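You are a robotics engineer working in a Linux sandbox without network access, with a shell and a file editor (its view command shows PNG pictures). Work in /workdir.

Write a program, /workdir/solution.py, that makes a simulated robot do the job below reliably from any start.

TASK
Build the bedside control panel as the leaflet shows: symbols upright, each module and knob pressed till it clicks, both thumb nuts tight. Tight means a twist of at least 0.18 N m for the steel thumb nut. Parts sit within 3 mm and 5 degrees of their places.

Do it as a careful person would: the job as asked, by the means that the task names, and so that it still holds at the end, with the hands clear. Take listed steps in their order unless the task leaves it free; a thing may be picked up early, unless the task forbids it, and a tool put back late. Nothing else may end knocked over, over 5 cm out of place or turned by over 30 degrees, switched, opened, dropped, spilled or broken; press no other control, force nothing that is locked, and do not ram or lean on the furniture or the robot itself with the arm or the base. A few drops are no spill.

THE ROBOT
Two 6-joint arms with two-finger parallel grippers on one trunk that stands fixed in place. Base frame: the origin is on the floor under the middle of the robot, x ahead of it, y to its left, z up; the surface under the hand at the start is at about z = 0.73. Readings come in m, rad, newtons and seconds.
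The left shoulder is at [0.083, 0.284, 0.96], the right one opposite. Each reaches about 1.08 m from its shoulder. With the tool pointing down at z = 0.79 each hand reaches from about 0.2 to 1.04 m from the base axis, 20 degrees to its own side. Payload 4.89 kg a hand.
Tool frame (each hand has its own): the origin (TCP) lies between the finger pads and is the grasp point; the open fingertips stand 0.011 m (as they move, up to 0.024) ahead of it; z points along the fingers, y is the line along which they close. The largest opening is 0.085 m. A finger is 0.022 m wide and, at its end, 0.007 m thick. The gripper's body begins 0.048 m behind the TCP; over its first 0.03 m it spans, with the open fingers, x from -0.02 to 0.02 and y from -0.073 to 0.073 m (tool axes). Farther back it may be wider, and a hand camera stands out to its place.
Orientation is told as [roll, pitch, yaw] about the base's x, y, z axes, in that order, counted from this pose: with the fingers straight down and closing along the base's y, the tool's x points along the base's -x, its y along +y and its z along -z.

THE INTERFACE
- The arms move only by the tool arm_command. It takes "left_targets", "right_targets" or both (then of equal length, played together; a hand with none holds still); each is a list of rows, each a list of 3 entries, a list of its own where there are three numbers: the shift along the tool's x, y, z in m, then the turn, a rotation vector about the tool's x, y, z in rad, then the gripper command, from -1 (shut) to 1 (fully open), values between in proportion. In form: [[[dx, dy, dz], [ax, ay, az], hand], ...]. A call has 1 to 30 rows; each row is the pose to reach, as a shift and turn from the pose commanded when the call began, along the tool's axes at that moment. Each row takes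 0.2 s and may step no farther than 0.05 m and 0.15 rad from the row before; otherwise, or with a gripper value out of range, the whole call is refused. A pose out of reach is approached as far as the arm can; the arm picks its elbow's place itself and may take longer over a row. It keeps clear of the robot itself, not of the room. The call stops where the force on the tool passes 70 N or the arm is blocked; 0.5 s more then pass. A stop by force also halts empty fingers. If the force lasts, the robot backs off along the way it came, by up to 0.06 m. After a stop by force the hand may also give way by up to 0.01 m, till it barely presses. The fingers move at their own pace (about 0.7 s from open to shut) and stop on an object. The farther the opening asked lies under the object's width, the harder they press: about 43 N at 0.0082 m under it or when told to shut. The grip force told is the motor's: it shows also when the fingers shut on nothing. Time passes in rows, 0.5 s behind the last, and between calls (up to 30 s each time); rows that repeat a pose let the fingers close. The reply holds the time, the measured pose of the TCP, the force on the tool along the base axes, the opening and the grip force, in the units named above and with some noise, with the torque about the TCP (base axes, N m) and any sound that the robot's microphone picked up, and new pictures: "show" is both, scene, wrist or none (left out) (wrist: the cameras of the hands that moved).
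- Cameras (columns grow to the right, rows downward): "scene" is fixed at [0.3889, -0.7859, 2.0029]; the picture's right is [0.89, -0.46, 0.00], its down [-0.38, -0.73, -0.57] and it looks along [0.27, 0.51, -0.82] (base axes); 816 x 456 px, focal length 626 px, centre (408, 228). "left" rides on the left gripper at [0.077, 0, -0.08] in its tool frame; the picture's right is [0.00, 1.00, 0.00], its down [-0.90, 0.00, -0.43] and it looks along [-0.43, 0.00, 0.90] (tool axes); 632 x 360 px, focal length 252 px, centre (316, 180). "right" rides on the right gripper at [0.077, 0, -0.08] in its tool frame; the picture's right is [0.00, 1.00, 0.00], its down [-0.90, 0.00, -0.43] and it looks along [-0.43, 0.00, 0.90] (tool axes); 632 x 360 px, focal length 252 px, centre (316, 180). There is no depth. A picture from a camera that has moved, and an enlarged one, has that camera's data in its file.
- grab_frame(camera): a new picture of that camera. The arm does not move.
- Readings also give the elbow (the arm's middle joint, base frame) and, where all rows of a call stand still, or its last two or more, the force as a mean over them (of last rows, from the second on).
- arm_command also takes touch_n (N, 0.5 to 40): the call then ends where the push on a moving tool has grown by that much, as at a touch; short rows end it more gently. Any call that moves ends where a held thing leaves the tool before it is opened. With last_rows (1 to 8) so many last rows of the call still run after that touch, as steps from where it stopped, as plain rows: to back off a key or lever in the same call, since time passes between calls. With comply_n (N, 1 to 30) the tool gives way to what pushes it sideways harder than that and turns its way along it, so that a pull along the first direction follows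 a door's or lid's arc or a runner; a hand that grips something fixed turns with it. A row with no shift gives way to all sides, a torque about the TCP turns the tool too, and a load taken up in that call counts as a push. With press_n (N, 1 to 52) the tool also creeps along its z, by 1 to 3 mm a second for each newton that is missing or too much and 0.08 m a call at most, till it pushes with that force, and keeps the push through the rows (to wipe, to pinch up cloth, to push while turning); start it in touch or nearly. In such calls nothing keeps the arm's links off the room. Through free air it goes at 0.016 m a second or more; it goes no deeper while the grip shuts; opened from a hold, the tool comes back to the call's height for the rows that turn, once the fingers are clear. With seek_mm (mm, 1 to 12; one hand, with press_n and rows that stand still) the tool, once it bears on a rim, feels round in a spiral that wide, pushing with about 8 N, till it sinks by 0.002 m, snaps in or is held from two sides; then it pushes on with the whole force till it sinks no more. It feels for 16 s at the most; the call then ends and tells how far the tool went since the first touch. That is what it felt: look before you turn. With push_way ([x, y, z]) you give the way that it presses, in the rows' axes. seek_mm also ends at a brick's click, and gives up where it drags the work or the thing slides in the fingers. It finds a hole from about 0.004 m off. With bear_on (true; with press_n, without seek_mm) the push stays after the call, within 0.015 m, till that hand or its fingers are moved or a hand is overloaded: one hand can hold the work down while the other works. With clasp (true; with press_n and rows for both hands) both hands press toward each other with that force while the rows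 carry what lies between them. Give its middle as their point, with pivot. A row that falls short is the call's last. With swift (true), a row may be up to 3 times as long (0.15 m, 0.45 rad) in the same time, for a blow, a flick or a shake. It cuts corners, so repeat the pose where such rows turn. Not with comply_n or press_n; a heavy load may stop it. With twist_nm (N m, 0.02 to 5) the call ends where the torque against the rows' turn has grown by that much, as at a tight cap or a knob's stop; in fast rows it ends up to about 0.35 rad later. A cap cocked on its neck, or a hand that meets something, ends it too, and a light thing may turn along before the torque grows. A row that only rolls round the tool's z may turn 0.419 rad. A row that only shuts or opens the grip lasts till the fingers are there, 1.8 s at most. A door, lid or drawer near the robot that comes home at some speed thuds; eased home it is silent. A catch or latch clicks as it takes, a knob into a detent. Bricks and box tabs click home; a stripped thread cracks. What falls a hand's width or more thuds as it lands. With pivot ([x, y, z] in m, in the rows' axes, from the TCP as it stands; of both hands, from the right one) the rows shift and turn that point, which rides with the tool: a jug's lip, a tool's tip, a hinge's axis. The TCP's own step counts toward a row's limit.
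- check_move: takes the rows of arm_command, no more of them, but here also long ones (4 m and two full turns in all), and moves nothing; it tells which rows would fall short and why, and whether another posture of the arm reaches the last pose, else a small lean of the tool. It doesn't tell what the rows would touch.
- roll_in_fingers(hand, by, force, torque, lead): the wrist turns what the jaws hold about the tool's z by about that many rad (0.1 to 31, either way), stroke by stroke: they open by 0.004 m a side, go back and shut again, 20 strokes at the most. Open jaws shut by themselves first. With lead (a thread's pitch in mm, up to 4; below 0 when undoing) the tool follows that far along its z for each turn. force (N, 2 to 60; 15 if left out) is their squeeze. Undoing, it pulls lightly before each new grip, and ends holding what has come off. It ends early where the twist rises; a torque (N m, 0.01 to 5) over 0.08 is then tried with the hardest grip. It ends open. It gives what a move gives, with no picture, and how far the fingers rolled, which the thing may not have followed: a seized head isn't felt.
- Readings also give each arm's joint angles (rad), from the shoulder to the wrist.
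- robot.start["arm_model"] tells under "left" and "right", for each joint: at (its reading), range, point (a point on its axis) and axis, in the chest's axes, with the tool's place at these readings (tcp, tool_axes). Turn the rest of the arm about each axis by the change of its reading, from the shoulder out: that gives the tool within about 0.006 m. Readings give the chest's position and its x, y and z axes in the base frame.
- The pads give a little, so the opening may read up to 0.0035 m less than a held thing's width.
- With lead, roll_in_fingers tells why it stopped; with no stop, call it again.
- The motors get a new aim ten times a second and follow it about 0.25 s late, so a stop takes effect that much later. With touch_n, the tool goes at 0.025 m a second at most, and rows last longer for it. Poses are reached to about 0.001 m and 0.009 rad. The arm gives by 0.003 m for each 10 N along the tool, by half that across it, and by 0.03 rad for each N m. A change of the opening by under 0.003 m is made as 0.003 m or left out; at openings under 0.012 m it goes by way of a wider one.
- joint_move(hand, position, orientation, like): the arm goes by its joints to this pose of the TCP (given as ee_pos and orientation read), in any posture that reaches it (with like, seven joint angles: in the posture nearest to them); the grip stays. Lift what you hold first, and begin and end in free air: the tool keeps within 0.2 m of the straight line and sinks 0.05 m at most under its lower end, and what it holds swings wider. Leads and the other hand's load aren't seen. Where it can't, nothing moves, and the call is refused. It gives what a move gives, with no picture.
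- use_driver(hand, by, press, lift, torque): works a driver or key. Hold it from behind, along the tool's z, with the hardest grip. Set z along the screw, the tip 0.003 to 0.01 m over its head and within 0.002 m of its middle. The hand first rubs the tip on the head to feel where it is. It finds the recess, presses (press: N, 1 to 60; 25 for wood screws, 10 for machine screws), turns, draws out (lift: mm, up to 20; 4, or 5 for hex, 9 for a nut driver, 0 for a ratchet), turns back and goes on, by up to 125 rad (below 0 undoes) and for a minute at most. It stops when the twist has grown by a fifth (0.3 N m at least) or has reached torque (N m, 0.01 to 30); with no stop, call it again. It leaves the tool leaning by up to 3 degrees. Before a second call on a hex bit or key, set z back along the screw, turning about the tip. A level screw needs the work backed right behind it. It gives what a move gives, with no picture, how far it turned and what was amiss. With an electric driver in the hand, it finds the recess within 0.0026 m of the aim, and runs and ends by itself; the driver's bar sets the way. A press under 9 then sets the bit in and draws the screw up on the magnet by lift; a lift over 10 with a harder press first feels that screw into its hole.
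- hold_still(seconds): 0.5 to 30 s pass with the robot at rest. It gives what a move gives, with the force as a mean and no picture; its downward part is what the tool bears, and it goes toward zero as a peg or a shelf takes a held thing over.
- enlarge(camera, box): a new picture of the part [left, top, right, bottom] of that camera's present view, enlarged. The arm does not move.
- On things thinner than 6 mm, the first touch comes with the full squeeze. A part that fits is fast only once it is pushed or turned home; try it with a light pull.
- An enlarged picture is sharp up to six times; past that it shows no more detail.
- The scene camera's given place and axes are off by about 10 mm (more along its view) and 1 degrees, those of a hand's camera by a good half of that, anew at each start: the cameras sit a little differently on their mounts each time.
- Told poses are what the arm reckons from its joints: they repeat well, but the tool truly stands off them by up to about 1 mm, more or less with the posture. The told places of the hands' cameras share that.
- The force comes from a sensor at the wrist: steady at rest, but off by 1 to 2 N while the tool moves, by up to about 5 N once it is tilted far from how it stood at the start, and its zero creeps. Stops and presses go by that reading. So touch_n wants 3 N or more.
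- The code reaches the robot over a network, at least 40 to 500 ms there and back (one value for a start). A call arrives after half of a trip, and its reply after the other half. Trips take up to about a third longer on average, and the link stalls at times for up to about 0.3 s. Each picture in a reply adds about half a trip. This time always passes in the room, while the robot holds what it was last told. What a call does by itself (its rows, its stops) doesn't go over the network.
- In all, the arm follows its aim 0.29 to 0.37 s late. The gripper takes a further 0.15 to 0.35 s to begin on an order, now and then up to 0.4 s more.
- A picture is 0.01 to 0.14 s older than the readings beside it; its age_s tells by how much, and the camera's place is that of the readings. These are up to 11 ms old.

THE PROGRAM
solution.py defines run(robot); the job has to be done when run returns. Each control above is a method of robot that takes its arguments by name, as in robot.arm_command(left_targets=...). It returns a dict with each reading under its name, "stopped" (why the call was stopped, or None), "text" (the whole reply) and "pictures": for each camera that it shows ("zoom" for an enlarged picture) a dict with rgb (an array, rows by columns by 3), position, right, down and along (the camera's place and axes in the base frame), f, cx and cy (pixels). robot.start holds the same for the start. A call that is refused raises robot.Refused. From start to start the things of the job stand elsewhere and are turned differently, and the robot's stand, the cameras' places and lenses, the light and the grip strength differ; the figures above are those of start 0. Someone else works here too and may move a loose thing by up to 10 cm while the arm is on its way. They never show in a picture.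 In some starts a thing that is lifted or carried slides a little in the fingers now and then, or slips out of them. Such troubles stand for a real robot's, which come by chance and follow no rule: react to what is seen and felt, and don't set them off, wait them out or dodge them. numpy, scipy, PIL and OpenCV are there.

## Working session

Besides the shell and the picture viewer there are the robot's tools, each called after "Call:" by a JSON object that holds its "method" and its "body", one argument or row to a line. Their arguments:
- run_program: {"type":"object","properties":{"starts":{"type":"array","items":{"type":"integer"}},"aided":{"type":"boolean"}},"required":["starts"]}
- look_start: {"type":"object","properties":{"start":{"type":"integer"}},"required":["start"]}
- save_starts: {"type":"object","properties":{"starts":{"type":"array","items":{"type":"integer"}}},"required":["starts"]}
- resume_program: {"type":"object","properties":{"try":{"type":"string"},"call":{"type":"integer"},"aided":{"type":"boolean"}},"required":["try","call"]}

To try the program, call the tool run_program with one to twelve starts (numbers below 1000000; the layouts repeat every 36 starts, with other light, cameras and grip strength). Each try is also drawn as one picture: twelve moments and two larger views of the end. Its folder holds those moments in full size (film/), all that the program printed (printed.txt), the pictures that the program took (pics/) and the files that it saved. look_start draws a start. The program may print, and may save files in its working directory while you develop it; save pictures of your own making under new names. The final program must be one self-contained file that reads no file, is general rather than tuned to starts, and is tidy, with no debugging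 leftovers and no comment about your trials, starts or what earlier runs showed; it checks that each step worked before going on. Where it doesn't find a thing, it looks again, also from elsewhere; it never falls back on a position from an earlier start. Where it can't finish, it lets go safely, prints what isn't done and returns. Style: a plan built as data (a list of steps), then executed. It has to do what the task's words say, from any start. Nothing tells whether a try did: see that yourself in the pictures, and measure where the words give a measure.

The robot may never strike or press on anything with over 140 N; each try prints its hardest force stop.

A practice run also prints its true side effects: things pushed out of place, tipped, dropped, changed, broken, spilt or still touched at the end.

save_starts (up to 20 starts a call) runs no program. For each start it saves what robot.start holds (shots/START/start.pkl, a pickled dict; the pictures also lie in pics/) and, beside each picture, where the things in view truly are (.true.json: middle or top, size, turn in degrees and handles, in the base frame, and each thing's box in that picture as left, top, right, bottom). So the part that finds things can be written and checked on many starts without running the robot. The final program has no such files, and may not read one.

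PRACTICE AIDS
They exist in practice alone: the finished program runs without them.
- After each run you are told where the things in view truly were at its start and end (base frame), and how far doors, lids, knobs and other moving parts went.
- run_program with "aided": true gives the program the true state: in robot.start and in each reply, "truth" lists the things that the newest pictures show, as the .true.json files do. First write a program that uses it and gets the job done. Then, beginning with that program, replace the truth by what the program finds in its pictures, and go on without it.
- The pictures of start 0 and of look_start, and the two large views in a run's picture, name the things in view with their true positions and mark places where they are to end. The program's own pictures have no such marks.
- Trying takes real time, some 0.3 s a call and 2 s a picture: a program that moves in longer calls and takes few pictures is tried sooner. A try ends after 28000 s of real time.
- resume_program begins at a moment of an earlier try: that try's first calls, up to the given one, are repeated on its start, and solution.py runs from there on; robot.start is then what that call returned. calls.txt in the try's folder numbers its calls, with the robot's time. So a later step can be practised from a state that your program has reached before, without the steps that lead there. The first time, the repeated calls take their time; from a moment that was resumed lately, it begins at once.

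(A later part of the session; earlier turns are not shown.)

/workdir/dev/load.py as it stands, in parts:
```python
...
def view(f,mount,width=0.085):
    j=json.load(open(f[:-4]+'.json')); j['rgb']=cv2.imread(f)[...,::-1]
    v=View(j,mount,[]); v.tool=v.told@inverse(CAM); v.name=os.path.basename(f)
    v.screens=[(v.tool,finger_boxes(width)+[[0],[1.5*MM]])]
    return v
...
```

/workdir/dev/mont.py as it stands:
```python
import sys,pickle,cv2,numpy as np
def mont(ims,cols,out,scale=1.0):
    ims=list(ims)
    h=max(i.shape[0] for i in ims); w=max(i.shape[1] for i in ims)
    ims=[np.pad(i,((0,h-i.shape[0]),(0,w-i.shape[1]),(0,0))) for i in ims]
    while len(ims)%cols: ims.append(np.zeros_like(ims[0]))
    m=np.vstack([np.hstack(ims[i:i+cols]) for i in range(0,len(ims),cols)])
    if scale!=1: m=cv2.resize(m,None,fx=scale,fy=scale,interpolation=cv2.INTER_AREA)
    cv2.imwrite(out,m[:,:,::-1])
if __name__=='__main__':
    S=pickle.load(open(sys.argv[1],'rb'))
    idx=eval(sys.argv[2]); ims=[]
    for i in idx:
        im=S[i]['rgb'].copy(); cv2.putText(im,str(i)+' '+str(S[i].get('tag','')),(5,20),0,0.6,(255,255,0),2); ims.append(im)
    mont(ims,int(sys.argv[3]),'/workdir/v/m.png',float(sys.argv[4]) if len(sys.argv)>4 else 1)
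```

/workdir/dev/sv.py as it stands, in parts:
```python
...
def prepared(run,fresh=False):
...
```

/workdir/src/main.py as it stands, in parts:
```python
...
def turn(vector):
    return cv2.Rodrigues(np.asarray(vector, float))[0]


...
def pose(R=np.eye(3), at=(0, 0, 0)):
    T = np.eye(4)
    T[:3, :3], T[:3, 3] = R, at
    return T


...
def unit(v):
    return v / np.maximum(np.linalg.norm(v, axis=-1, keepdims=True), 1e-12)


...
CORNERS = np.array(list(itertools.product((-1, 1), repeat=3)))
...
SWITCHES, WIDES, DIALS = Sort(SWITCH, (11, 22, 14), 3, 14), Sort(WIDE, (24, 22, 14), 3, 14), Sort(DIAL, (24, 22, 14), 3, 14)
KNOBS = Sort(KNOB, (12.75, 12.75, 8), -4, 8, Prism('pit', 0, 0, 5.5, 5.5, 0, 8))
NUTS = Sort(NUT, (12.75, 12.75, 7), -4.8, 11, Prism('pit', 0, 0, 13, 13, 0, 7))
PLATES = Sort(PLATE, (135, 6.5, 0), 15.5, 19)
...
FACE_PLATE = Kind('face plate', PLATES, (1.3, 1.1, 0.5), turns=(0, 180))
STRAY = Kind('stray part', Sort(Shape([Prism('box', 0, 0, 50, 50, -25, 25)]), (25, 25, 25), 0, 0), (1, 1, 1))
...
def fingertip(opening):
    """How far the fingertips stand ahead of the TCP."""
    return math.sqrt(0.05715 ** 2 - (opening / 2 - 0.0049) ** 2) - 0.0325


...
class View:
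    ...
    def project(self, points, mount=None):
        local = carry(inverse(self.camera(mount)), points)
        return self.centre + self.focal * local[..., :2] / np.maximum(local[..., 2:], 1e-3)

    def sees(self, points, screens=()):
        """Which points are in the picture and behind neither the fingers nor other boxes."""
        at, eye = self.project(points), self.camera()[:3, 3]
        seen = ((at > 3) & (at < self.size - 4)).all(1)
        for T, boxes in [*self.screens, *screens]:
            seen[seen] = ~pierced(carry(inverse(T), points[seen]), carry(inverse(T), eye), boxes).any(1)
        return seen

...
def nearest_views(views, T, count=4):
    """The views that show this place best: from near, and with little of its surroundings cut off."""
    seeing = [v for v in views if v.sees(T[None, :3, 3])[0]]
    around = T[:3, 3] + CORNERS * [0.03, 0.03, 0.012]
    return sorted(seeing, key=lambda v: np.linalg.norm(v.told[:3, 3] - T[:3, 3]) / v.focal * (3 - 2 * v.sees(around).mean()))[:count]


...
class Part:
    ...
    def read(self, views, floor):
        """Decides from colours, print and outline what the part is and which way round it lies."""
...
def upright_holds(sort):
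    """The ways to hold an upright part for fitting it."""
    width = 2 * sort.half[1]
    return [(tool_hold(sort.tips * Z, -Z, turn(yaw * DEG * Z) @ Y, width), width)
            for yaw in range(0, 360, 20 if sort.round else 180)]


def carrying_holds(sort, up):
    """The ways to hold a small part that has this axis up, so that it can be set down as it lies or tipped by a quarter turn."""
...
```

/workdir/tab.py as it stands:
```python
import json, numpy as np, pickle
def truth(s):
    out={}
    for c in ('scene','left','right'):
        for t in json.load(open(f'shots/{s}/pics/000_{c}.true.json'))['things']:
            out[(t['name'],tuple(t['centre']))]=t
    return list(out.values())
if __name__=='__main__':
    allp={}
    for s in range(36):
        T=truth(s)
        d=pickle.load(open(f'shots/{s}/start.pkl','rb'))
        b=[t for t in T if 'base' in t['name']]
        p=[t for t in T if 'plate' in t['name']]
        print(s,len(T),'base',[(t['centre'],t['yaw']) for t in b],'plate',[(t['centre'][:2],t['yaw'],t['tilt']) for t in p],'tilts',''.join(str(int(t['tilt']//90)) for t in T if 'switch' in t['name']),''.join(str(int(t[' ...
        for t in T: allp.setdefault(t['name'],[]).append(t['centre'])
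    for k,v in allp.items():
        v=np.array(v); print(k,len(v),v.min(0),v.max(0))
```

```bash
cd /workdir/dev; for f in sv.py rooms.py t16.py t27.py t28.py t29.py t30.py drop.py late.py au.py ll.sh; do echo "== $f"; cat $f; done; diff main_v3.py ../src/main.py
```

```text
== sv.py
"""offline replay of the survey"""
import sys; sys.path.insert(0,'/workdir/dev')
from load import *
import pickle, main
from tab import truth
from multiprocessing import Pool
class R: pass
R.start=pickle.load(open('/workdir/shots/5/start.pkl','rb'))
def prepared(run,fresh=False):
    cp=call_pics(run); cal=[]
    for l in open(rdir(run)+'/log.txt'):
        m=re.match(r'\[(\d+) \d+\] +calibrate (\d+)',l)
        if m: cal.append((int(m[1]),int(m[2])))
    since=cal[-3][0] if len(cal)>2 else 0; cal=cal[-2:]
    w=Worker(R); w.todo=list(PLAN); arms={a.side:a for a in w.arms}
    vs={n:view(f,arms[f.split('_')[-1][:-4]].mount) for n,f in cp.items() if since<n<=cal[1][0]}
    ns=sorted(vs); views=[vs[n] for n in ns]; room=w.room
    cache='/workdir/dev/cache_%s.pkl'%run
    if os.path.exists(cache) and not fresh:
        ml,mr,fl,room.table,room.leaflet,room.base,info=pickle.load(open(cache,'rb'))
        arms['left'].mount[:]=ml; arms['right'].mount[:]=mr; room.floor=np.mean(fl); arms['left'].floor,arms['right'].floor=fl
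        return w,views,info
    close=[[vs[n] for n in ns if n<=c][-k:] for c,k in cal]
    first=[v for v in views if not any(v in c for c in close)]
    w.find_table(first[:4]); w.find_leaflet(first)
    w.find_base([v for v in first if 'right' in v.name]); info=[]
    for a,c in zip(w.arms,close):
        T,s=calibrate(room.panel,room.base,c,[v for v in first if a.side in v.name]); room.base,a.floor=T,T[2,3]
        info.append('%.2f/%.2f'%(s,settle(BASE,T@Part.FLIPS[1],c,extents((1,.1),(1,.1),(1,.5)))[1]))
    room.floor=np.mean([a.floor for a in w.arms]); w.find_table(views); w.find_leaflet(views)
    pickle.dump((w.arms[0].mount,w.arms[1].mount,[a.floor for a in w.arms],room.table,room.leaflet,room.base,info),open(cache,'wb'))
    return w,views,info
def job(run):
    cv2.setNumThreads(1)
    w,views,info=prepared(run,'-f' in sys.argv); room=w.room
    import time; t0=time.process_time()
    w.take_stock(views)
    tr=[t for t in truth(int(run.split('start')[1])%36) if 'base' not in t['name']]
    out=str((w.arms[0].mount*1000).round())+str((w.arms[1].mount*1000).round())+'\n' if '-m' in sys.argv else ''
    out+='%s cal %s base err %s found %d cpu %.0f minsup %.2f maxmis %.1f'%(run,info,np.round([gap(room.base,true_base(run))[0]*1000,gap(room.base,true_base(run))[1]/DEG],1),len(room.loose),time.process_time()-t0,min(p.support for p in room.loose),max(p.misfit[p.kind] for p in room.loose))
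    left=list(room.loose)
    for t in tr:
        p=min(left,key=lambda p:np.linalg.norm(p.T[:2,3]-t['centre'][:2])); d=np.linalg.norm(p.T[:2,3]-t['centre'][:2])
        if d>0.012: out+='\n    MISSED %s %s tilt %s'%(t['name'],t['centre'],t['tilt']); continue
        left.remove(p)
        if p.kind.name!=t['name'] or abs(math.degrees(math.acos(np.clip(p.T[2,2],-1,1)))-t['tilt'])>20 or d>0.004: out+='\n    WRONG %s tilt %s as %s up %s d %.0f'%(t['name'],t['tilt'],p.kind.name,np.rint(p.T[2,:3]),d*1000)
    nuts=[p for p in left if p.kind is THUMB_NUT]
    if len(nuts)!=2: out+='\n    NUTS %d'%len(nuts)
    for p in left:
        if p not in nuts: out+='\n    EXTRA %s %s sup %.2f mis %.1f'%(p.kind.name,p.T[:3,3].round(3),p.support,p.misfit[p.kind])
    return out
if __name__=='__main__':
    runs=sorted(os.path.basename(d) for a in sys.argv[1:] if a[0]!='-' for d in glob.glob('/workdir/runs/'+a))
    with Pool(2) as P:
        for o in P.imap(job,runs): print(o,flush=True)
== rooms.py
from sv import *
KN={k.name:k for k in (*SMALL_KINDS,FACE_PLATE)}
def stocked(run):
    w,views,_=prepared(run); c='/workdir/dev/stock_%s.pkl'%run
    if not os.path.exists(c):
        w.take_stock(views); pickle.dump([(p.kind.name,p.T) for p in w.room.loose],open(c,'wb'))
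    w.room.loose=[Part(KN[k],T) for k,T in pickle.load(open(c,'rb'))]
    return w
RUNS=sorted(os.path.basename(d) for a in ('021*','022*','023*') for d in glob.glob('/workdir/runs/'+a))
def mk(run):
    cv2.setNumThreads(1)
    try: stocked(run)
    except Exception as e: return run,repr(e)
    return run,'ok'
if __name__=='__main__':
    with Pool(2) as P:
        for o in P.imap(mk,RUNS): print(o,flush=True)
== t16.py
from sv import *
import time
def replay(run,lo,hi,known=()):
    """worker with calibration of the run and the wide views of calls lo..hi"""
    w,_,_=prepared(run); arms={a.side:a for a in w.arms}
    vs=[view(f,arms[f.split('_')[-1][:-4]].mount) for n,f in call_pics(run).items() if lo<=n<=hi and 'zoom' not in f]
    return w,vs
if __name__=='__main__':
    w,vs=replay('022_start117',477,483); w.searches=1; w.todo=PLAN[-3:]; t=time.process_time()
    w.take_stock(vs,np.array([.82,-.23,.73])); print('cpu',time.process_time()-t)
    ims=[]
    for p in w.room.loose:
        print(p.kind.name,p.T[:3,3].round(4),p.T[:3,2].round(2),p.support,{k.name:round(m,1) for k,m in p.misfit.items()})
        for v in vs:
            u=v.project(p.T[:3,3]).astype(int); im=np.pad(draw(v,p.shape,p.T),((40,40),(40,40),(0,0)))[u[1]:u[1]+80,u[0]:u[0]+80]
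            ims.append(cv2.resize(im,None,fx=3,fy=3))
    z=view(call_pics('022_start117')[511],w.arms[1].mount,0.036)
    for p in w.room.loose:
        p.T,s=align(p.shape,p.T,[z],extents((7,0),(7,0),(0,10))); p.read([z],w.room.floor); print(s,p.kind.name,p.T[:3,3].round(4),p.T[:3,2].round(2),p.support,{k.name:round(m,1) for k,m in p.misfit.items()})
        ims.append(cv2.resize(draw(z,p.shape,p.T)[130:250,245:365],None,fx=2,fy=2))
    mont(ims,4,'/workdir/v/m.png',1)
== t27.py
from load import *
import pickle,time
def stray_views(run,n):
    d=pickle.load(open(rdir(run)+'/s%04d.pkl'%n,'rb')); js={f:np.array(json.load(open(f[:-4]+'.json'))['position']) for f in pics(run) if 'zoom' not in f and 'scene' not in f}
    vs=[view(min(js,key=lambda f:np.linalg.norm(js[f]-T[:3,3])),d['mount']) for T in d['told']]
    return vs,d
def find_round(views,grid,allowed,floor):
    fits=[]
    for h in range(28,66,4):
        sc=Scan(KNOB,pose(at=Z*(floor+h*MM)),[0],views,grid)
        fits.append(sc.best(allowed))
    s0,T=max(fits,key=lambda f:f[0])
    out=[(align(sort.shape,T,views,extents((3,0),(3,0),(4,0)),extents((0,8),(0,8),(0,0))),sort) for sort in (NUTS,KNOBS)]
    return s0,out,[round(float(f[0]),2) for f in fits]
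if __name__=='__main__':
  for run,ns in (('030_start112',(84,130,231,249,265,281,318,328,338)),):
    for n in ns:
        vs,d=stray_views(run,n); t=time.process_time()
        grid=Grid(d['low']+.05,d['low']+.39,1.5*MM); pts=grid.points(d['floor'])
        allowed=apart(pts,[pose(at=(.6828,-.0743,0))],.012)
        s0,out,all=find_round(vs,grid,allowed,d['floor'])
        print(n,len(vs),all,[(round(float(s),2),T[:3,3].round(4),round(float(T[2,2]),3)) for (T,s),_ in out],'cpu %.1f'%(time.process_time()-t))
== t28.py
from t27 import *
import main
_al=main.align; best=[]
def al(*a,**k):
    r=_al(*a,**k); best.append(r); return r
main.align=al
for f in sorted(glob.glob('/workdir/runs/0[23]*/s0*.pkl')):
    run=f.split('/')[-2]; n=int(f[-8:-4])
    vs,d=stray_views(run,n); t=time.process_time(); best.clear()
    grid=Grid(d['low'],d['low']+.44,MM); known=d['known'].astype(float)
    if known.shape!=grid.shape: grid.shape=known.shape
    allowed=(known>.007)&(known<.08)&apart(grid.points(0),[pose(at=(.6828,-.0743,0))] if run[:3]=='030' else [],.015)
    top=main.find_round_stray(vs,grid,allowed,d['floor'])
    ring = np.array([turn(angle * DEG * Z) @ [radius * MM, 0, 7.5 * MM] for angle in range(0, 360, 15) for radius in (6, 8, 10)])
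    sc=[(s,np.median([np.log(view.sample(view.project(carry(T, ring))[None])[0] + 20).std(0).mean() for view in vs])) for T,s in best]
    print(run,n,np.round(max(sc),2),np.round(max(sc,key=lambda a:a[0]-a[1]),2),None if top is None else top.mean(0).round(4),'cpu %.1f'%(time.process_time()-t))
== t29.py
from t27 import *
ims=[]
for run,ns,at in (('032_start119',(1073,1110,1123),(.783,-.11,.777)),('032_start125',(864,913),(.941,.032,.738))):
    for n in ns:
        vs,d=stray_views(run,n)
        for v in vs:
            u=v.project(np.array(at)).astype(int)
            if v.sees(np.array([at]))[0]:
                im=np.pad(v.pixels,((40,40),(40,40),(0,0)))[u[1]+10:u[1]+70,u[0]+10:u[0]+70]
                ims.append(cv2.resize((255*(im/255)**.6).astype(np.uint8),None,fx=3,fy=3,interpolation=cv2.INTER_CUBIC))
mont(ims[:21],7,'/workdir/v/m.png',1)
== t30.py
from t27 import *
import inspect as I, main
src=I.getsource(main.find_stray).replace("    count, labels =","    return odd,points,best\n    count, labels =").replace('def find_stray','def oddmap')
exec(src)
for run,ns,at in (('032_start119',(1073,1110,1123,1136,1173),(.783,-.11,.777)),):
    for n in ns:
        vs,d=stray_views(run,n); grid=Grid(d['low'],d['low']+.44,MM); known=d['known'].astype(float); grid.shape=known.shape
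        odd,points,best=oddmap(vs,grid,known,d['floor'])
        count, labels = cv2.connectedComponents(cv2.dilate(odd.astype(np.uint8), np.ones((11, 11))))
        blobs=sorted((points[odd & (labels == i)] for i in range(1, count)), key=len, reverse=True)
        print(n,[(len(b),b.mean(0).round(3).tolist()) for b in blobs[:4]])
        # rectangle scan
        t=time.process_time(); RECT=Shape([Prism('box',0,0,16,25,0,4)],3); g=Grid(d['low']+.05,d['low']+.39,1.8*MM)
        allowed=cv2.resize(((known>.007)&(known<.08))[50:390,50:390].astype(np.uint8),g.shape[::-1])
        out=[]
        for h in (40,46,52):
            s0,T=Scan(RECT,pose(at=Z*(d['floor']+h*MM)),range(0,180,10),vs,g).best(allowed)
            T2,s=align(KNOB,pose(T[:3,:3]@LYING,T[:3,3]),vs,extents((4,0),(4,0),(6,15)))
            out.append((round(float(s0),2),round(float(s),2),T2[:3,3].round(3).tolist()))
        print('   ',out,'cpu %.1f'%(time.process_time()-t))
== drop.py

_hover = Worker.hover
_dropped = set()
Worker.ATTEMPTS = 8
def _hv(self, arm, step, hold, opening=None):
    k = len(self.todo)
    if arm.load and k not in _dropped and step.kind is not FACE_PLATE and (step.kind.sort.round or _rng.random() < 0.45):
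        _dropped.add(k)
        cost, yaw = self.best_seat(arm, step, self.seat_relief(), hold, arm.points())
        for _ in range(20):
            T = self.room.seat(step, yaw) @ pose(turn(_rng.normal() * .3 * Z)) @ hold
            at = carry(self.room.base, [np.clip(step.seat[0] + _rng.normal() * .04, -.125, .125), _rng.uniform(-.07, .07), 0])
            T[:2, 3] = at[:2]
            if Relief(self.room).strain(arm, arm.aloft(T), arm.points()) < 2: break
        self.travel(arm, T)
        _L('INJECT drop', arm.load.kind.name, carry(inverse(self.room.base), T[:3, 3]).round(3))
        self.robot.arm_command(**{arm.side + '_targets': [[[0, 0, 0], [0, 0, 0], 2 * (arm.load_width + .012) / .085 - 1]]})
        arm.set_opening(0)
    return _hover(self, arm, step, hold, opening)
Worker.hover = _hv
== late.py

def _run(robot):
    w = Worker(robot)
    for s in PLAN[2:14]: w.room.fit(s)
    w.carry_out(PLAN[:1] + PLAN[14:])
== au.py
import sys,glob,re,os
for d in sorted(sum((glob.glob('/workdir/runs/'+a) for a in sys.argv[1:]),[])):
    steps=[]
    for l in open(d+'/log.txt'):
        m=re.match(r'\[(\d+) \d+\] +(.*)',l)
        if not m: continue
        n,t=int(m[1]),m[2]
        if t.startswith('STEP'): steps.append(dict(name=t.split(' cpu')[0][5:],n=n,click=0,tw=[],tr=[],heard=[])); continue
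        s=steps[-1]
        if re.search(r"'[^']*(snap|click)[^']*'",t) or re.search(r'\b(snap|click)',t) and t[:2] in('l ','r '): s['click']+=1
        if t[:2] in('l ','r '):
            for w in ('thud','crack','rattle','knock'):
                if w in t: s['heard'].append('%s@%d'%(w,n))
            if 'screw' in s['name']:
                if 'torque grew' in t: s['tw'].append('|')
                elif t[2:4]=='{}' and s['tw'] and float(re.search(r'Tz (\S+)',t)[1])>0.1: s['tw'].append(re.search(r'Tz (\S+)',t)[1])
        if t.startswith('TROUBLE'): s['tr'].append('%d %s'%(n,t[8:].split(' (')[0].replace(' None','')))
    print(os.path.basename(d),'no click:',[(s['name'][8:],s['n']) for s in steps if s['name'].startswith('snap') and not s['click']],'nuts:',[' '.join(s['tw']) for s in steps if 'screw' in s['name']],sum((s['heard'] for s in steps),[]))
    tr=[t for s in steps for t in s['tr'][:4] if 'work ends' not in t]
    if tr: print('     ','; '.join(tr))
== ll.sh
#!/bin/sh
# short log from a pattern on
sed -n "/${2:-INJECT}/,\$p" /workdir/runs/$1*/log.txt | grep -v 'find_round_stray\|measure_load\|lower from\| [rl] {\|measure_base PANEL sup 0.[6-9]\|read True\|\]       ' | cut -c1-170 | head -${3:-100}
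199c199
<                 + [Prism('bulk', 7 * k, 0, 210 - 14 * k, 430, 27 * k + 1, 27 * k + 28) for k in range(10)], 10)
---
>                 + [Prism('bulk', 2 + 3.3 * k, 0, 206 - 6.6 * k, 430, 13 * k - 3, 13 * k + 10) for k in range(21)], 10)
206c206
<     and how far above its seat it can first meet a rim."""
---
>     how far above its seat it can first meet a rim, and the edges that give away a round part's underside."""
208c208
<     def __init__(self, shape, half, tips, rim):
---
>     def __init__(self, shape, half, tips, rim, underside=None):
209a210
>         self.underside = underside and Shape([underside], 1.5)
223c224,225
< KNOBS, NUTS = Sort(KNOB, (12.75, 12.75, 8), -4, 8), Sort(NUT, (12.75, 12.75, 7), -4.8, 11)
---
> KNOBS = Sort(KNOB, (12.75, 12.75, 8), -4, 8, Prism('pit', 0, 0, 5.5, 5.5, 0, 8))
> NUTS = Sort(NUT, (12.75, 12.75, 7), -4.8, 11, Prism('pit', 0, 0, 13, 13, 0, 7))
235,236c237,238
<     def __init__(self, name, sort, colour, strokes=(), turns=(0,)):
<         self.name, self.sort, self.colour, self.turns = name, sort, np.log(colour), turns
---
>     def __init__(self, name, sort, colour, strokes=(), turns=(0,), shiny=False):
>         self.name, self.sort, self.colour, self.turns, self.shiny = name, sort, np.log(colour), turns, shiny
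296c298
< GOLD_KNOB = Kind('thermostat knob', KNOBS, (1.15, 0.96, 0.51), turns=range(0, 360, 30))
---
> GOLD_KNOB = Kind('thermostat knob', KNOBS, (1.15, 0.96, 0.51), turns=range(0, 360, 30), shiny=True)
298c300
< THUMB_NUT = Kind('steel thumb nut', NUTS, (1.06, 1.06, 1.09), [([(0, 0)], 6.5, -1)], turns=range(0, 360, 30))
---
> THUMB_NUT = Kind('steel thumb nut', NUTS, (1.06, 1.06, 1.09), [([(0, 0)], 6.5, -1)], turns=range(0, 360, 30), shiny=True)
644c646
< def colour_misfit(seen, expected):
---
> def colour_misfit(seen, expected, shiny):
646c648
<     return math.hypot(off.mean() / 0.12, np.linalg.norm(off - off.mean()) / 0.06)
---
>     return math.hypot(off.mean() / (0.25 if shiny else 0.12), np.linalg.norm(off - off.mean()) / 0.06)
696a699,701
>             doubt = 0.3 * (flip is not self.FLIPS[0]) + 1.5 * (T[2, 2] < -0.5) + 20 * would_topple
>             if sort.round and T[2, 2] < -0.5:
>                 doubt += 15 * (0.4 - settle(sort.underside, T @ self.FLIPS[2], views, give / 4)[1])
700c705
<                 misfit = sum(colour_misfit(c, BLACK if is_body else kind.colour) for is_body, c in colours)
---
>                 misfit = sum(colour_misfit(c, BLACK if is_body else kind.colour, kind.shiny) for is_body, c in colours)
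702,703c707
<                 misfit += 0.3 * (flip is not self.FLIPS[0]) + 1.5 * (T[2, 2] < -0.5) + 20 * would_topple
<                 readings.append((misfit, kind, T, support))
---
>                 readings.append((misfit + doubt, kind, T, support))
773c777
<     """Points on top of a nut or knob that lies on something higher than the table; None if there is none."""
---
>     """Points on top of a nut or knob that lies, flat or on its rim, on something higher than the table; or None."""
777c781,782
<         _, T = Scan(sort.shape, pose(at=Z * (floor + height * MM)), [0], views, grid).best(allowed)
---
>         rest, disc = pose(at=Z * (floor + height * MM)), sort.shape.prisms[0]
>         _, T = Scan(sort.shape, rest, [0], views, grid).best(allowed)
780a786,789
>         profile = Shape([Prism('box', 0, 0, disc.top - disc.bottom, disc.width, 0, 4)], 3)
>         _, T = Scan(profile, rest, range(0, 180, 10), views, grid).best(allowed)
>         T, support = align(sort.shape, T @ pose(LYING), views, extents((4, 0), (4, 0), (6, 15)))
>         fits.append((support - 0.2, sort.top(T)))
1105,1107c1114,1116
< def carrying_holds(part):
<     """The ways to hold a small part so that it can be set down again, as it lies or tipped by a quarter turn."""
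<     half, up = part.sort.half, np.rint(part.T[2, :3])
---
> def carrying_holds(sort, up):
>     """The ways to hold a small part that has this axis up, so that it can be set down as it lies or tipped by a quarter turn."""
>     half = sort.half
1109c1118
<     if part.sort.round and up[2] > 0:
---
>     if sort.round and up[2] > 0:
1113c1122
<         width = 2 * (half[1] if part.sort.round and not closing[2] else abs(closing) @ half)
---
>         width = 2 * (half[1] if sort.round and not closing[2] else abs(closing) @ half)
1115c1124
<             if along @ new_up < -0.49 and not (part.sort.round and up[2] > 0 and new_up[2] < 0.5):
---
>             if along @ new_up < -0.49 and not (sort.round and up[2] > 0 and new_up[2] < 0.5):
1290c1299
<         allowed = room.on_table(points, 0.012) & (relief.clearance(points).T > 9 * MM)
---
>         allowed = room.on_table(points, 0.012) & (relief.clearance(points).T > 6 * MM)
1484c1493,1495
<         holds = [(hold, width, Z) for hold, width in upright_holds(part.sort)] if part.kind is FACE_PLATE else list(carrying_holds(part))
---
>         holds = list(carrying_holds(part.sort, np.rint(part.T[2, :3])))
>         if part.kind is FACE_PLATE:
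>             holds = [(hold, width, Z) for hold, width in upright_holds(part.sort)]
1526a1538,1546
>         tipping = [(hold, hand_points(round((width + SPARE_OPENING) / MM))) for hold, width, up in carrying_holds(part.sort, grip.up)
>                    if up[2] > grip.up[2] + 0.5 and abs(hold[:3, 2] @ (up - grip.up)) < 0.01]
> 
>         def strain(T):
>             """That of setting the part down at T, and of taking it up from there if it has yet to be tipped."""
>             now = relief.strain_down(arm, T @ grip.hold, hand) + 0.15 * gap(T @ grip.hold, start)[1]
>             later = (relief.strain_down(a, T @ hold, points) for a in self.arms for hold, points in tipping)
>             return now + min(min(later, default=0), 8) if now < math.inf else now
> 
1530,1531c1550
<             options += [(costs[i] + relief.strain_down(arm, T @ grip.hold, hand) + 0.15 * gap(T @ grip.hold, start)[1], T)
<                         for T in resting_poses(part.sort, grip.up, spots[i], arm.floor)]
---
>             options += [(costs[i] + strain(T), T) for T in resting_poses(part.sort, grip.up, spots[i], arm.floor)]
1594,1596c1613,1618
<         grid, relief = Grid(point - 0.22, point + 0.22, MM), Relief(room)
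<         cells = grid.points(room.floor)
<         known = np.where(room.on_table(cells, 0) & ~apart(cells, [pose(at=point)], 0.17), relief.ample[relief.cells(cells)].T, 1)
---
>         relief, coarse, fine = Relief(room), Grid(point - 0.19, point + 0.19, 1.6 * MM), Grid(point - 0.22, point + 0.22, MM)
> 
>         def known(grid):
>             cells = grid.points(room.floor)
>             return np.where(room.on_table(cells, 0) & ~apart(cells, [pose(at=point)], 0.17), relief.ample[relief.cells(cells)].T, 1)
> 
1598,1599c1620,1623
<         top = find_round_stray(views, grid, (known > 0.007) & (known < 0.08) & apart(cells, fitted, 0.015), looker.floor)
<         top = find_stray(views, grid, known, looker.floor) if top is None else top
---
>         on_things = (known(coarse) > 0.007) & (known(coarse) < 0.08) & apart(coarse.points(0), fitted, 0.015)
>         top = find_round_stray(views, coarse, on_things, looker.floor)
>         if top is None:
>             top = find_stray(views, fine, known(fine), looker.floor)
1685a1710
>         earlier = []
1699c1724,1725
<                 self.shift(part, takers)
---
>                 earlier.append(part.T)
>                 self.shift(part, takers, lambda points: apart(points, earlier[:-1], 0.08))
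1759c1785,1787
<         raise Stuck('the thumb nut turns without getting tight')
---
>         arm.set_opening(width + 8 * MM)
>         self.carry_off(NUTS.top(self.room.seat(step)))
>         raise Trouble('the thumb nut turned without getting tight')
```

```bash
cd /workdir/dev; export OMP_NUM_THREADS=1 OPENBLAS_NUM_THREADS=1; cat load.py; cat > t31.py <<'E'
from load import *
for name,sort in (('sw',SWITCHES),('wide',WIDES),('dial',DIALS),('knob',KNOBS),('nut',NUTS),('stray',STRAY.sort),('plate',PLATES)):
    print(name,[(tuple(int(x) for x in up),len([1 for hold,width,nu in carrying_holds(sort,up) if nu[2]>up[2]+.5 and abs(hold[:3,2]@(nu-up))<.01]),len(list(carrying_holds(sort,up)))) for up in (Z,X,-X,Y,-Y,-Z)])
E
python t31.py; timeout 550 python sv.py '022*' '032*'
```

```text
import sys,glob,json,os,re; sys.path[:0]=['/workdir','/workdir/src','/workdir/dev']
from main import *
from mont import mont
def rdir(run): return glob.glob('/workdir/runs/%s'%run)[0]
def pics(run):
    return sorted(glob.glob(rdir(run)+'/pics/*.png'),key=lambda f:int(os.path.basename(f).split('_')[0]))
CAM=pose(np.column_stack([Y,np.cross(CAMERA_LOOKS,Y),CAMERA_LOOKS]),CAMERA_AT)
def view(f,mount,width=0.085):
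    j=json.load(open(f[:-4]+'.json')); j['rgb']=cv2.imread(f)[...,::-1]
    v=View(j,mount,[]); v.tool=v.told@inverse(CAM); v.name=os.path.basename(f)
    v.screens=[(v.tool,finger_boxes(width)+[[0],[1.5*MM]])]
    return v
def survey_sets(run):
    """groups of consecutive hand pictures"""
    fs=[f for f in pics(run) if '000_' not in f]
    out=[]
    for f in fs:
        side=f.split('_')[-1][:-4]
        if out and out[-1][0]==side: out[-1][1].append(f)
        else: out.append([side,[f]])
    return out
def true_base(run):
    from tab import truth
    b=[x for x in truth(int(run.split('start')[1])%36) if 'base' in x['name']][0]
    return pose(turn(b['yaw']*DEG*Z),(*b['centre'][:2],0.729))
def draw(v,shape,T,screens=(),tag=''):
    im=v.pixels.clip(0,255).astype(np.uint8); e=Edges(v,shape,T,screens)
    if len(e.points):
        o,c=e.nearest(2)
        for u,oo,cc in zip(e.at,o,c):
            cv2.circle(im,tuple(int(x) for x in u*16),14,(0,255,0) if abs(oo)<1.2 and cc>.5 else (255,0,255),-1,cv2.LINE_AA,4)
    cv2.putText(im,tag,(4,14),0,.5,(255,255,0),1); return im
def calib_sets(run):
    B=true_base(run); out=[]
    for side,fs in survey_sets(run):
        if side=='zoom': break
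        keep=[]
        for f in fs:
            j=json.load(open(f[:-4]+'.json')); r=B[:3,3]+[0,0,.026]-j['position']; a=np.array(j['along'])
            if np.linalg.norm(r-a*(r@a))<0.03 and np.linalg.norm(r)<0.33: keep.append(f)
        if len(keep)>=4: out.append(keep[-5:])
    return out
def call_pics(run):
    """call number -> picture file"""
    fs=[f for f in pics(run) if not os.path.basename(f).startswith('000_')]
    cs=[int(l.split()[0]) for l in open(rdir(run)+'/calls.txt') if l.strip().endswith(('enlarge','grab_frame'))]
    assert len(fs)==len(cs),(len(fs),len(cs))
    return dict(zip(cs,fs))
def nums(s): return np.array([float(x) for x in re.findall(r'-?\d+\.?\d*',s)])
def inhand(run):
    cp=call_pics(run); mounts={}; out=[]; last=None; k=0; cal=[]
    KN={k.name:k for k in (*SMALL_KINDS,FACE_PLATE)}
    for l in open(rdir(run)+'/log.txt'):
        m=re.match(r'\[(\d+) \d+\] +(.*)',l)
        if not m: continue
        n,t=int(m[1]),m[2]
        if t.startswith('calibrate'):
            side=cp[n].split('_')[-1][:-4]; mounts[side]=nums(re.search(r'\[(.*)\]',t)[1])/1000
        if t.startswith('picked'):
            g=re.match(r'picked (.*) (left|right) cost .* hold z \[(.*?)\] y \[(.*?)\]',t); kind=KN[g[1]]; side=g[2]
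            z,y=unit(nums(g[3])),unit(nums(g[4])); y=unit(y-z*(y@z)); H=np.column_stack([np.cross(y,z),y,z])
        if t.startswith('measure_load') and n!=last:
            last=n; g=re.search(r'sup (\S+) d \[(.*?)\] w \[(.*?)\] \((.*)\)',t)
            width=2*kind.sort.half[1] if kind.sort.round else 2*abs(y)@kind.sort.half
            v=view(cp[n],mounts[side],width); A=v.tool[:3,:3]
            T=pose(A@H.T,nums(g[4])-A@nums(g[2])/1000)
            wide=[view(cp[q],mounts[side],width) for q in (n-1,n+1) if q in cp and 'zoom' not in cp[q]]
            out.append(dict(run=run,n=n,kind=kind,v=v,T=T,A=A,old=float(g[1]),wide=wide[0] if wide else None))
    return out
cv2.setNumThreads(0)
sw [((0, 0, 1), 0, 108), ((1, 0, 0), 2, 108), ((-1, 0, 0), 2, 108), ((0, 1, 0), 2, 108), ((0, -1, 0), 2, 108), ((0, 0, -1), 8, 108)]
wide [((0, 0, 1), 0, 108), ((1, 0, 0), 2, 108), ((-1, 0, 0), 2, 108), ((0, 1, 0), 2, 108), ((0, -1, 0), 2, 108), ((0, 0, -1), 8, 108)]
dial [((0, 0, 1), 0, 108), ((1, 0, 0), 2, 108), ((-1, 0, 0), 2, 108), ((0, 1, 0), 2, 108), ((0, -1, 0), 2, 108), ((0, 0, -1), 8, 108)]
knob [((0, 0, 1), 0, 156), ((1, 0, 0), 2, 100), ((-1, 0, 0), 2, 100), ((0, 1, 0), 2, 100), ((0, -1, 0), 2, 100), ((0, 0, -1), 8, 76)]
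nut [((0, 0, 1), 0, 132), ((1, 0, 0), 0, 96), ((-1, 0, 0), 0, 96), ((0, 1, 0), 0, 96), ((0, -1, 0), 0, 96), ((0, 0, -1), 0, 60)]
stray [((0, 0, 1), 0, 204), ((1, 0, 0), 2, 108), ((-1, 0, 0), 2, 108), ((0, 1, 0), 2, 108), ((0, -1, 0), 2, 108), ((0, 0, -1), 8, 108)]
022_start111 cal ['0.96/0.87', '0.96/0.87'] base err [1.4 0.1] found 17 cpu 16 minsup 0.69 maxmis 10.1
022_start112 cal ['0.97/0.89', '0.93/0.82'] base err [0.9 0.1] found 17 cpu 16 minsup 0.83 maxmis 4.6
022_start113 cal ['0.96/0.88', '0.96/0.88'] base err [0.8 0.1] found 17 cpu 16 minsup 0.78 maxmis 6.0
022_start114 cal ['0.96/0.87', '0.95/0.86'] base err [1.2 0.4] found 17 cpu 16 minsup 0.69 maxmis 5.9
022_start115 cal ['0.93/0.81', '0.95/0.87'] base err [0.8 0.2] found 17 cpu 16 minsup 0.79 maxmis 5.6
022_start116 cal ['0.97/0.89', '0.97/0.89'] base err [1.2 0.1] found 17 cpu 16 minsup 0.86 maxmis 4.1
022_start117 cal ['0.93/0.84', '0.94/0.85'] base err [1.8 0.3] found 17 cpu 15 minsup 0.63 maxmis 8.5
022_start118 cal ['0.97/0.89', '0.94/0.87'] base err [1.6 0.3] found 17 cpu 15 minsup 0.80 maxmis 4.7
032_start119 cal ['0.95/0.86', '0.96/0.85'] base err [1.3 0.1] found 17 cpu 16 minsup 0.71 maxmis 7.1
032_start121 cal ['0.96/0.87', '0.96/0.87'] base err [0.8 0.2] found 17 cpu 15 minsup 0.84 maxmis 6.1
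032_start122 cal ['0.96/0.88', '0.89/0.78'] base err [1.2 0.4] found 17 cpu 14 minsup 0.74 maxmis 4.3
032_start125 cal ['0.95/0.89', '0.95/0.85'] base err [0.5 0.1] found 17 cpu 15 minsup 0.56 maxmis 12.7
    MISSED ceiling light switch [0.79, 0.184, 0.741] tilt 90
    WRONG privacy switch tilt 0 as privacy switch up [0. 0. 1.] d 7
    EXTRA reading lamp switch [0.781 0.17  0.742] sup 0.56 mis 10.3Traceback (most recent call last):
  File "/workdir/dev/t31.py", line 3, in <module>
    print(name,[(tuple(int(x) for x in up),len([1 for hold,width,nu in carrying_holds(sort,up) if nu[2]>up[2]+.5 and abs(hold[:3,2]@(nu-up))<.01]),len(list(carrying_holds(sort,up)))) for up in (Z,X,-X,Y,-Y,-Z)])
                                                                       ~~~~~~~~~~~~~~^^^^^^^^^
  File "/workdir/src/main.py", line 1128, in carrying_holds
    yield tool_hold(min(depth, 6 * MM) * along, along, closing, width), width, new_up
          ~~~~~~~~~^^^^^^^^^^^^^^^^^^^^^^^^^^^^^^^^^^^^^^^^^^^^^^^^^^^
  File "/workdir/src/main.py", line 1104, in tool_hold
    return pose(np.column_stack([np.cross(closing, along), closing, along]), tips - fingertip(width) * along)
                                                                                    ~~~~~~~~~^^^^^^^
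  File "/workdir/src/main.py", line 317, in fingertip
    return math.sqrt(0.05715 ** 2 - (opening / 2 - 0.0049) ** 2) - 0.0325
           ~~~~~~~~~^^^^^^^^^^^^^^^^^^^^^^^^^^^^^^^^^^^^^^^^^^^^
ValueError: math domain error
```

```bash
cd /workdir/dev; export OMP_NUM_THREADS=1 OPENBLAS_NUM_THREADS=1; grep -n -A19 -m1 'stock' ../runs/032_start125/log.txt | cut -c1-150; grep -m8 TROUBLE ../runs/032_start125/log.txt; cat > t31.py <<'E'
from load import *
for name,sort in (('knob',KNOBS),('nut',NUTS)):
  for up in (X,-Z):
    print(name,up,sorted({(round(math.degrees(math.acos(-hold[:3,2]@up))),tuple(int(v) for v in nu),round(float((hold[:3,3]+fingertip(width)*hold[:3,2])@hold[:3,2])*1000,1)) for hold,width,nu in carrying_holds(sort,up) if nu[2]>up[2]+.5}))
E
python t31.py; python - <<'E'
import sys; sys.path.insert(0,'/workdir')
from tab import truth
for t in truth(125%36): print(t['name'],t['centre'],t['tilt'],t['yaw'])
E
```

```text
6:[59 116] stock 17 cpu 26
7-[59 116]       face plate (0.7816 -0.4294 0.7290) up[0 0 1] sup 1.00 [0.0]
8-[59 116]       socket module (0.8488 0.0405 0.7429) up[0 0 1] sup 0.80 [-2.9, 5.4]
9-[59 116]       thermostat module (0.9736 0.2513 0.7436) up[0 0 1] sup 0.96 [-4.7, 5.4]
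10-[59 116]       thermostat knob (0.8562 -0.1616 0.7370) up[0 0 1] sup 0.95 [2.4, 14.1]
11-[59 116]       reading lamp switch (0.7827 0.2681 0.7404) up[1 0 0] sup 0.89 [2.7, 6.5]
12-[59 116]       charger module (0.6255 0.2433 0.7430) up[0 0 1] sup 0.94 [-3.2, 5.4]
13-[59 116]       maid call switch (0.7408 0.4470 0.7403) up[1 0 0] sup 0.97 [4.8, 10.8]
14-[59 116]       reading lamp switch (0.5632 0.3483 0.7403) up[1 0 0] sup 0.92 [2.6, 6.4]
15-[59 116]       fan speed knob (0.5868 0.0233 0.7370) up[0 0 1] sup 0.98 [3.5, 15.3]
16-[59 116]       steel thumb nut (0.9004 -0.0161 0.7358) up[0 0 1] sup 0.88 [-4.1, 11.8]
17-[59 116]       steel thumb nut (0.8379 -0.2165 0.7359) up[0 0 1] sup 0.82 [-1.8, 11.4]
18-[59 116]       night light switch (0.5838 0.0841 0.7411) up[1 0 0] sup 0.95 [8.3, 15.2]
19-[59 116]       ceiling light switch (0.8632 0.1988 0.7409) up[-1  0  0] sup 0.89 [2.4, 5.8]
20-[59 116]       master switch (0.8806 0.2743 0.7403) up[1 0 0] sup 0.91 [2.6, 8.9]
21-[59 116]       reading lamp switch (0.7809 0.1696 0.7423) up[ 0  0 -1] sup 0.56 [10.2, 10.2]
22-[59 116]       fan speed module (0.8893 -0.0749 0.7434) up[0 0 1] sup 0.80 [-2.7, 10.2]
23-[59 116]       privacy switch (0.8010 0.1307 0.7419) up[0 0 1] sup 0.58 [12.3, 15.2]
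24-[59 116] STEP bring_near None cpu 26 mem 234
25-[59 116] STEP snap_in thermostat module cpu 26 mem 234
[108 233] TROUBLE the charger module slipped out of the fingers (0.6603 0.1591 0.8384) 
[158 383] TROUBLE the fan speed module slipped out of the fingers (0.7188 -0.0817 0.8374) 
[202 542] TROUBLE the fan speed module slipped out of the fingers (0.6509 0.2035 0.7676) 
[310 799] TROUBLE the master switch slipped out of the fingers (0.7302 0.0209 0.8394) 
[425 1103] TROUBLE the maid call switch slipped out of the fingers (0.7209 -0.0499 0.8368) 
[530 1353] TROUBLE the reading lamp switch slipped out of the fingers (0.6622 -0.1644 0.8384) 
[617 1566] TROUBLE the steel thumb nut slipped out of the fingers (0.7942 0.0642 0.8257) 
[731 1843] TROUBLE the steel thumb nut slipped out of the fingers (0.6648 -0.1632 0.8242) 
knob [1. 0. 0.] [(45, (0, 0, 1), -3.9), (52, (0, 0, 1), -2.1), (60, (0, 0, 1), -0.6)]
knob [-0. -0. -1.] [(30, (-1, 0, 0), -0.6), (30, (0, -1, 0), -0.6), (30, (0, 1, 0), -0.6), (30, (1, 0, 0), -0.6), (38, (-1, 0, 0), -2.1), (38, (0, -1, 0), -2.1), (38, (0, 1, 0), -2.1), (38, (1, 0, 0), -2.1), (45, (-1, 0, 0), -3.9), (45, (0, -1, 0), -3.9), (45, (0, 1, 0), -3.9), (45, (1, 0, 0), -3.9)]
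nut [1. 0. 0.] [(52, (0, 0, 1), -3.4), (60, (0, 0, 1), -1.7)]
nut [-0. -0. -1.] [(30, (-1, 0, 0), -1.7), (30, (0, -1, 0), -1.7), (30, (0, 1, 0), -1.7), (30, (1, 0, 0), -1.7), (38, (-1, 0, 0), -3.4), (38, (0, -1, 0), -3.4), (38, (0, 1, 0), -3.4), (38, (1, 0, 0), -3.4)]
bedside panel base [0.732, -0.067, 0.752] 0 -90.0
face plate [0.782, -0.43, 0.743] 0 -132.0
reading lamp switch [0.783, 0.268, 0.741] 90 178.0
ceiling light switch [0.79, 0.184, 0.741] 90 -128.0
master switch [0.881, 0.274, 0.741] 90 -77.0
night light switch [0.584, 0.084, 0.741] 90 -116.0
privacy switch [0.802, 0.124, 0.744] 0 -75.0
maid call switch [0.741, 0.447, 0.741] 90 42.0
ceiling light switch [0.864, 0.199, 0.741] 90 138.0
reading lamp switch [0.563, 0.348, 0.741] 90 -77.0
thermostat module [0.974, 0.252, 0.748] 0 -67.0
thermostat knob [0.857, -0.162, 0.738] 0 59.0
socket module [0.849, 0.04, 0.744] 0 177.0
charger module [0.626, 0.243, 0.744] 0 133.0
fan speed module [0.89, -0.075, 0.748] 0 -2.0
fan speed knob [0.587, 0.023, 0.738] 0 -131.0
```

```bash
cd /workdir/dev; export OMP_NUM_THREADS=1 OPENBLAS_NUM_THREADS=1; cat > t32.py <<'E'
from sv import *
w,views,_=prepared('032_start125'); ims=[]
for at in ((.79,.184,.741),(.802,.124,.744)):
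    for v in nearest_views(views,pose(at=at),6):
        u=v.project(np.array(at)).astype(int); print(v.name,u,np.linalg.norm(v.told[:3,3]-at).round(3))
        im=np.pad(v.pixels,((60,60),(60,60),(0,0)))[u[1]:u[1]+120,u[0]:u[0]+120].astype(np.uint8).copy()
        im=cv2.resize(im,None,fx=2,fy=2,interpolation=cv2.INTER_CUBIC); cv2.circle(im,(120,120),3,(0,255,0),-1); ims.append(im)
mont(ims,6,'/workdir/v/m.png',1)
E
python t32.py
```

```text
055_left.png [ 55 114] 0.345
046_left.png [553 217] 0.36
035_left.png [370 163] 0.384
070_right.png [130 234] 0.396
038_left.png [191 163] 0.419
059_left.png [360 267] 0.444
055_left.png [116 100] 0.306
070_right.png [140 214] 0.339
035_left.png [330 171] 0.379
059_left.png [338 257] 0.395
019_right.png [470 180] 0.439
038_left.png [152 172] 0.451
```

View /workdir/v/m.png

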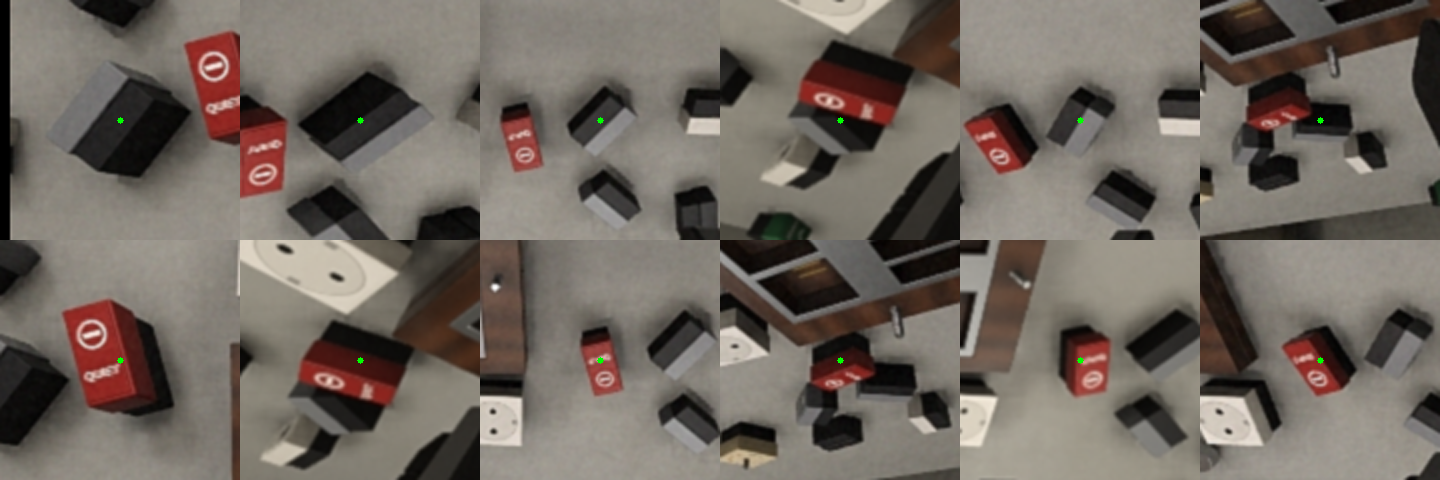

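```bash
cd /workdir/dev; export OMP_NUM_THREADS=1 OPENBLAS_NUM_THREADS=1; python - <<'E'
p='/workdir/src/main.py'; s=open(p).read()
def rep(a,b):
    global s
    assert s.count(a)==1,(s.count(a),a); s=s.replace(a,b)
rep('''    """The views that show this place best: from near, and with little of its surroundings cut off."""
    seeing = [v for v in views if v.sees(T[None, :3, 3])[0]]
    around = T[:3, 3] + CORNERS * [0.03, 0.03, 0.012]
    return sorted(seeing, key=lambda v: np.linalg.norm(v.told[:3, 3] - T[:3, 3]) / v.focal * (3 - 2 * v.sees(around).mean()))[:count]
''','''    """The views that show this place best: from near, not at a glancing angle, and with little of its surroundings cut off."""
    around = T[:3, 3] + CORNERS * [0.03, 0.03, 0.012]

    def blur(view):
        ray = view.told[:3, 3] - T[:3, 3]
        return np.linalg.norm(ray) / view.focal / min(unit(ray)[2], 0.7) * (3 - 2 * view.sees(around).mean())

    return sorted((view for view in views if view.sees(T[None, :3, 3])[0]), key=blur)[:count]
''')
rep('''    """The ways to hold a small part that has this axis up, so that it can be set down as it lies or tipped by a quarter turn."""
    half = sort.half
''','''    """The ways to hold a part that has this axis up, so that it can be set down as it lies or tipped by a quarter turn."""
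    if sort is PLATES:
        yield from ((hold, width, Z) for hold, width in upright_holds(sort))
        return
    half = sort.half
''')
rep('''        holds = list(carrying_holds(part.sort, np.rint(part.T[2, :3])))
        if part.kind is FACE_PLATE:
            holds = [(hold, width, Z) for hold, width in upright_holds(part.sort)]
        for arm, (hold, width, up) in itertools.product(self.arms, holds):
''','''        for arm, (hold, width, up) in itertools.product(self.arms, carrying_holds(part.sort, np.rint(part.T[2, :3]))):
''')
rep('''if up[2] > grip.up[2] + 0.5 and abs(hold[:3, 2] @ (up - grip.up)) < 0.01]''','''if up[2] > grip.up[2] + 0.5 and abs(hold[:3, 2] @ (up - grip.up)) < (0.2 if part.sort.round else 0.01)]''')
open(p,'w').write(s)
E
timeout 570 python sv.py '021*' '022*' '023*' '032*'
```

```text
021_start1 cal ['0.97/0.87', '0.96/0.85'] base err [0.6 0.2] found 17 cpu 14 minsup 0.82 maxmis 8.4
021_start16 cal ['0.97/0.88', '0.96/0.88'] base err [0.9 0.4] found 17 cpu 14 minsup 0.85 maxmis 4.8
021_start2 cal ['0.94/0.86', '0.93/0.82'] base err [1.  0.5] found 17 cpu 15 minsup 0.71 maxmis 6.1
021_start22 cal ['0.95/0.86', '0.94/0.84'] base err [1.3 0.1] found 17 cpu 14 minsup 0.74 maxmis 3.7
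021_start26 cal ['0.97/0.91', '0.92/0.84'] base err [0.8 0.5] found 17 cpu 18 minsup 0.57 maxmis 12.7
    WRONG face plate tilt 0 as face plate up [-0. -0.  1.] d 10
    WRONG maid call switch tilt 90 as master switch up [ 1. -0. -0.] d 9
    WRONG thermostat knob tilt 0 as thermostat knob up [-0.  0.  1.] d 9
    MISSED fan speed module [0.925, -0.156, 0.748] tilt 0
    WRONG fan speed knob tilt 0 as fan speed knob up [-0.  0.  1.] d 9
    EXTRA ceiling light switch [ 0.905 -0.15   0.744] sup 0.61 mis 7.2
021_start32 cal ['0.96/0.88', '0.95/0.87'] base err [0.9 0.4] found 17 cpu 14 minsup 0.74 maxmis 3.6
    NUTS 1
    EXTRA fan speed knob [ 0.565 -0.151  0.736] sup 0.79 mis -0.2
021_start35 cal ['0.92/0.83', '0.94/0.84'] base err [1.5 0.2] found 17 cpu 15 minsup 0.61 maxmis 5.4multiprocessing.pool.RemoteTraceback: 
"""
Traceback (most recent call last):
  File "/workdir/dev/sv.py", line 35, in job
    w,views,info=prepared(run,'-f' in sys.argv); room=w.room
                 ~~~~~~~~^^^^^^^^^^^^^^^^^^^^^^
  File "/workdir/dev/sv.py", line 16, in prepared
    vs={n:view(f,arms[f.split('_')[-1][:-4]].mount) for n,f in cp.items() if since<n<=cal[1][0]}
                                                                                      ~~~^^^
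IndexError: list index out of range
"""

The above exception was the direct cause of the following exception:

Traceback (most recent call last):
  File "/workdir/dev/sv.py", line 55, in <module>
    for o in P.imap(job,runs): print(o,flush=True)
             ~~~~~~^^^^^^^^^^
IndexError: list index out of range
```

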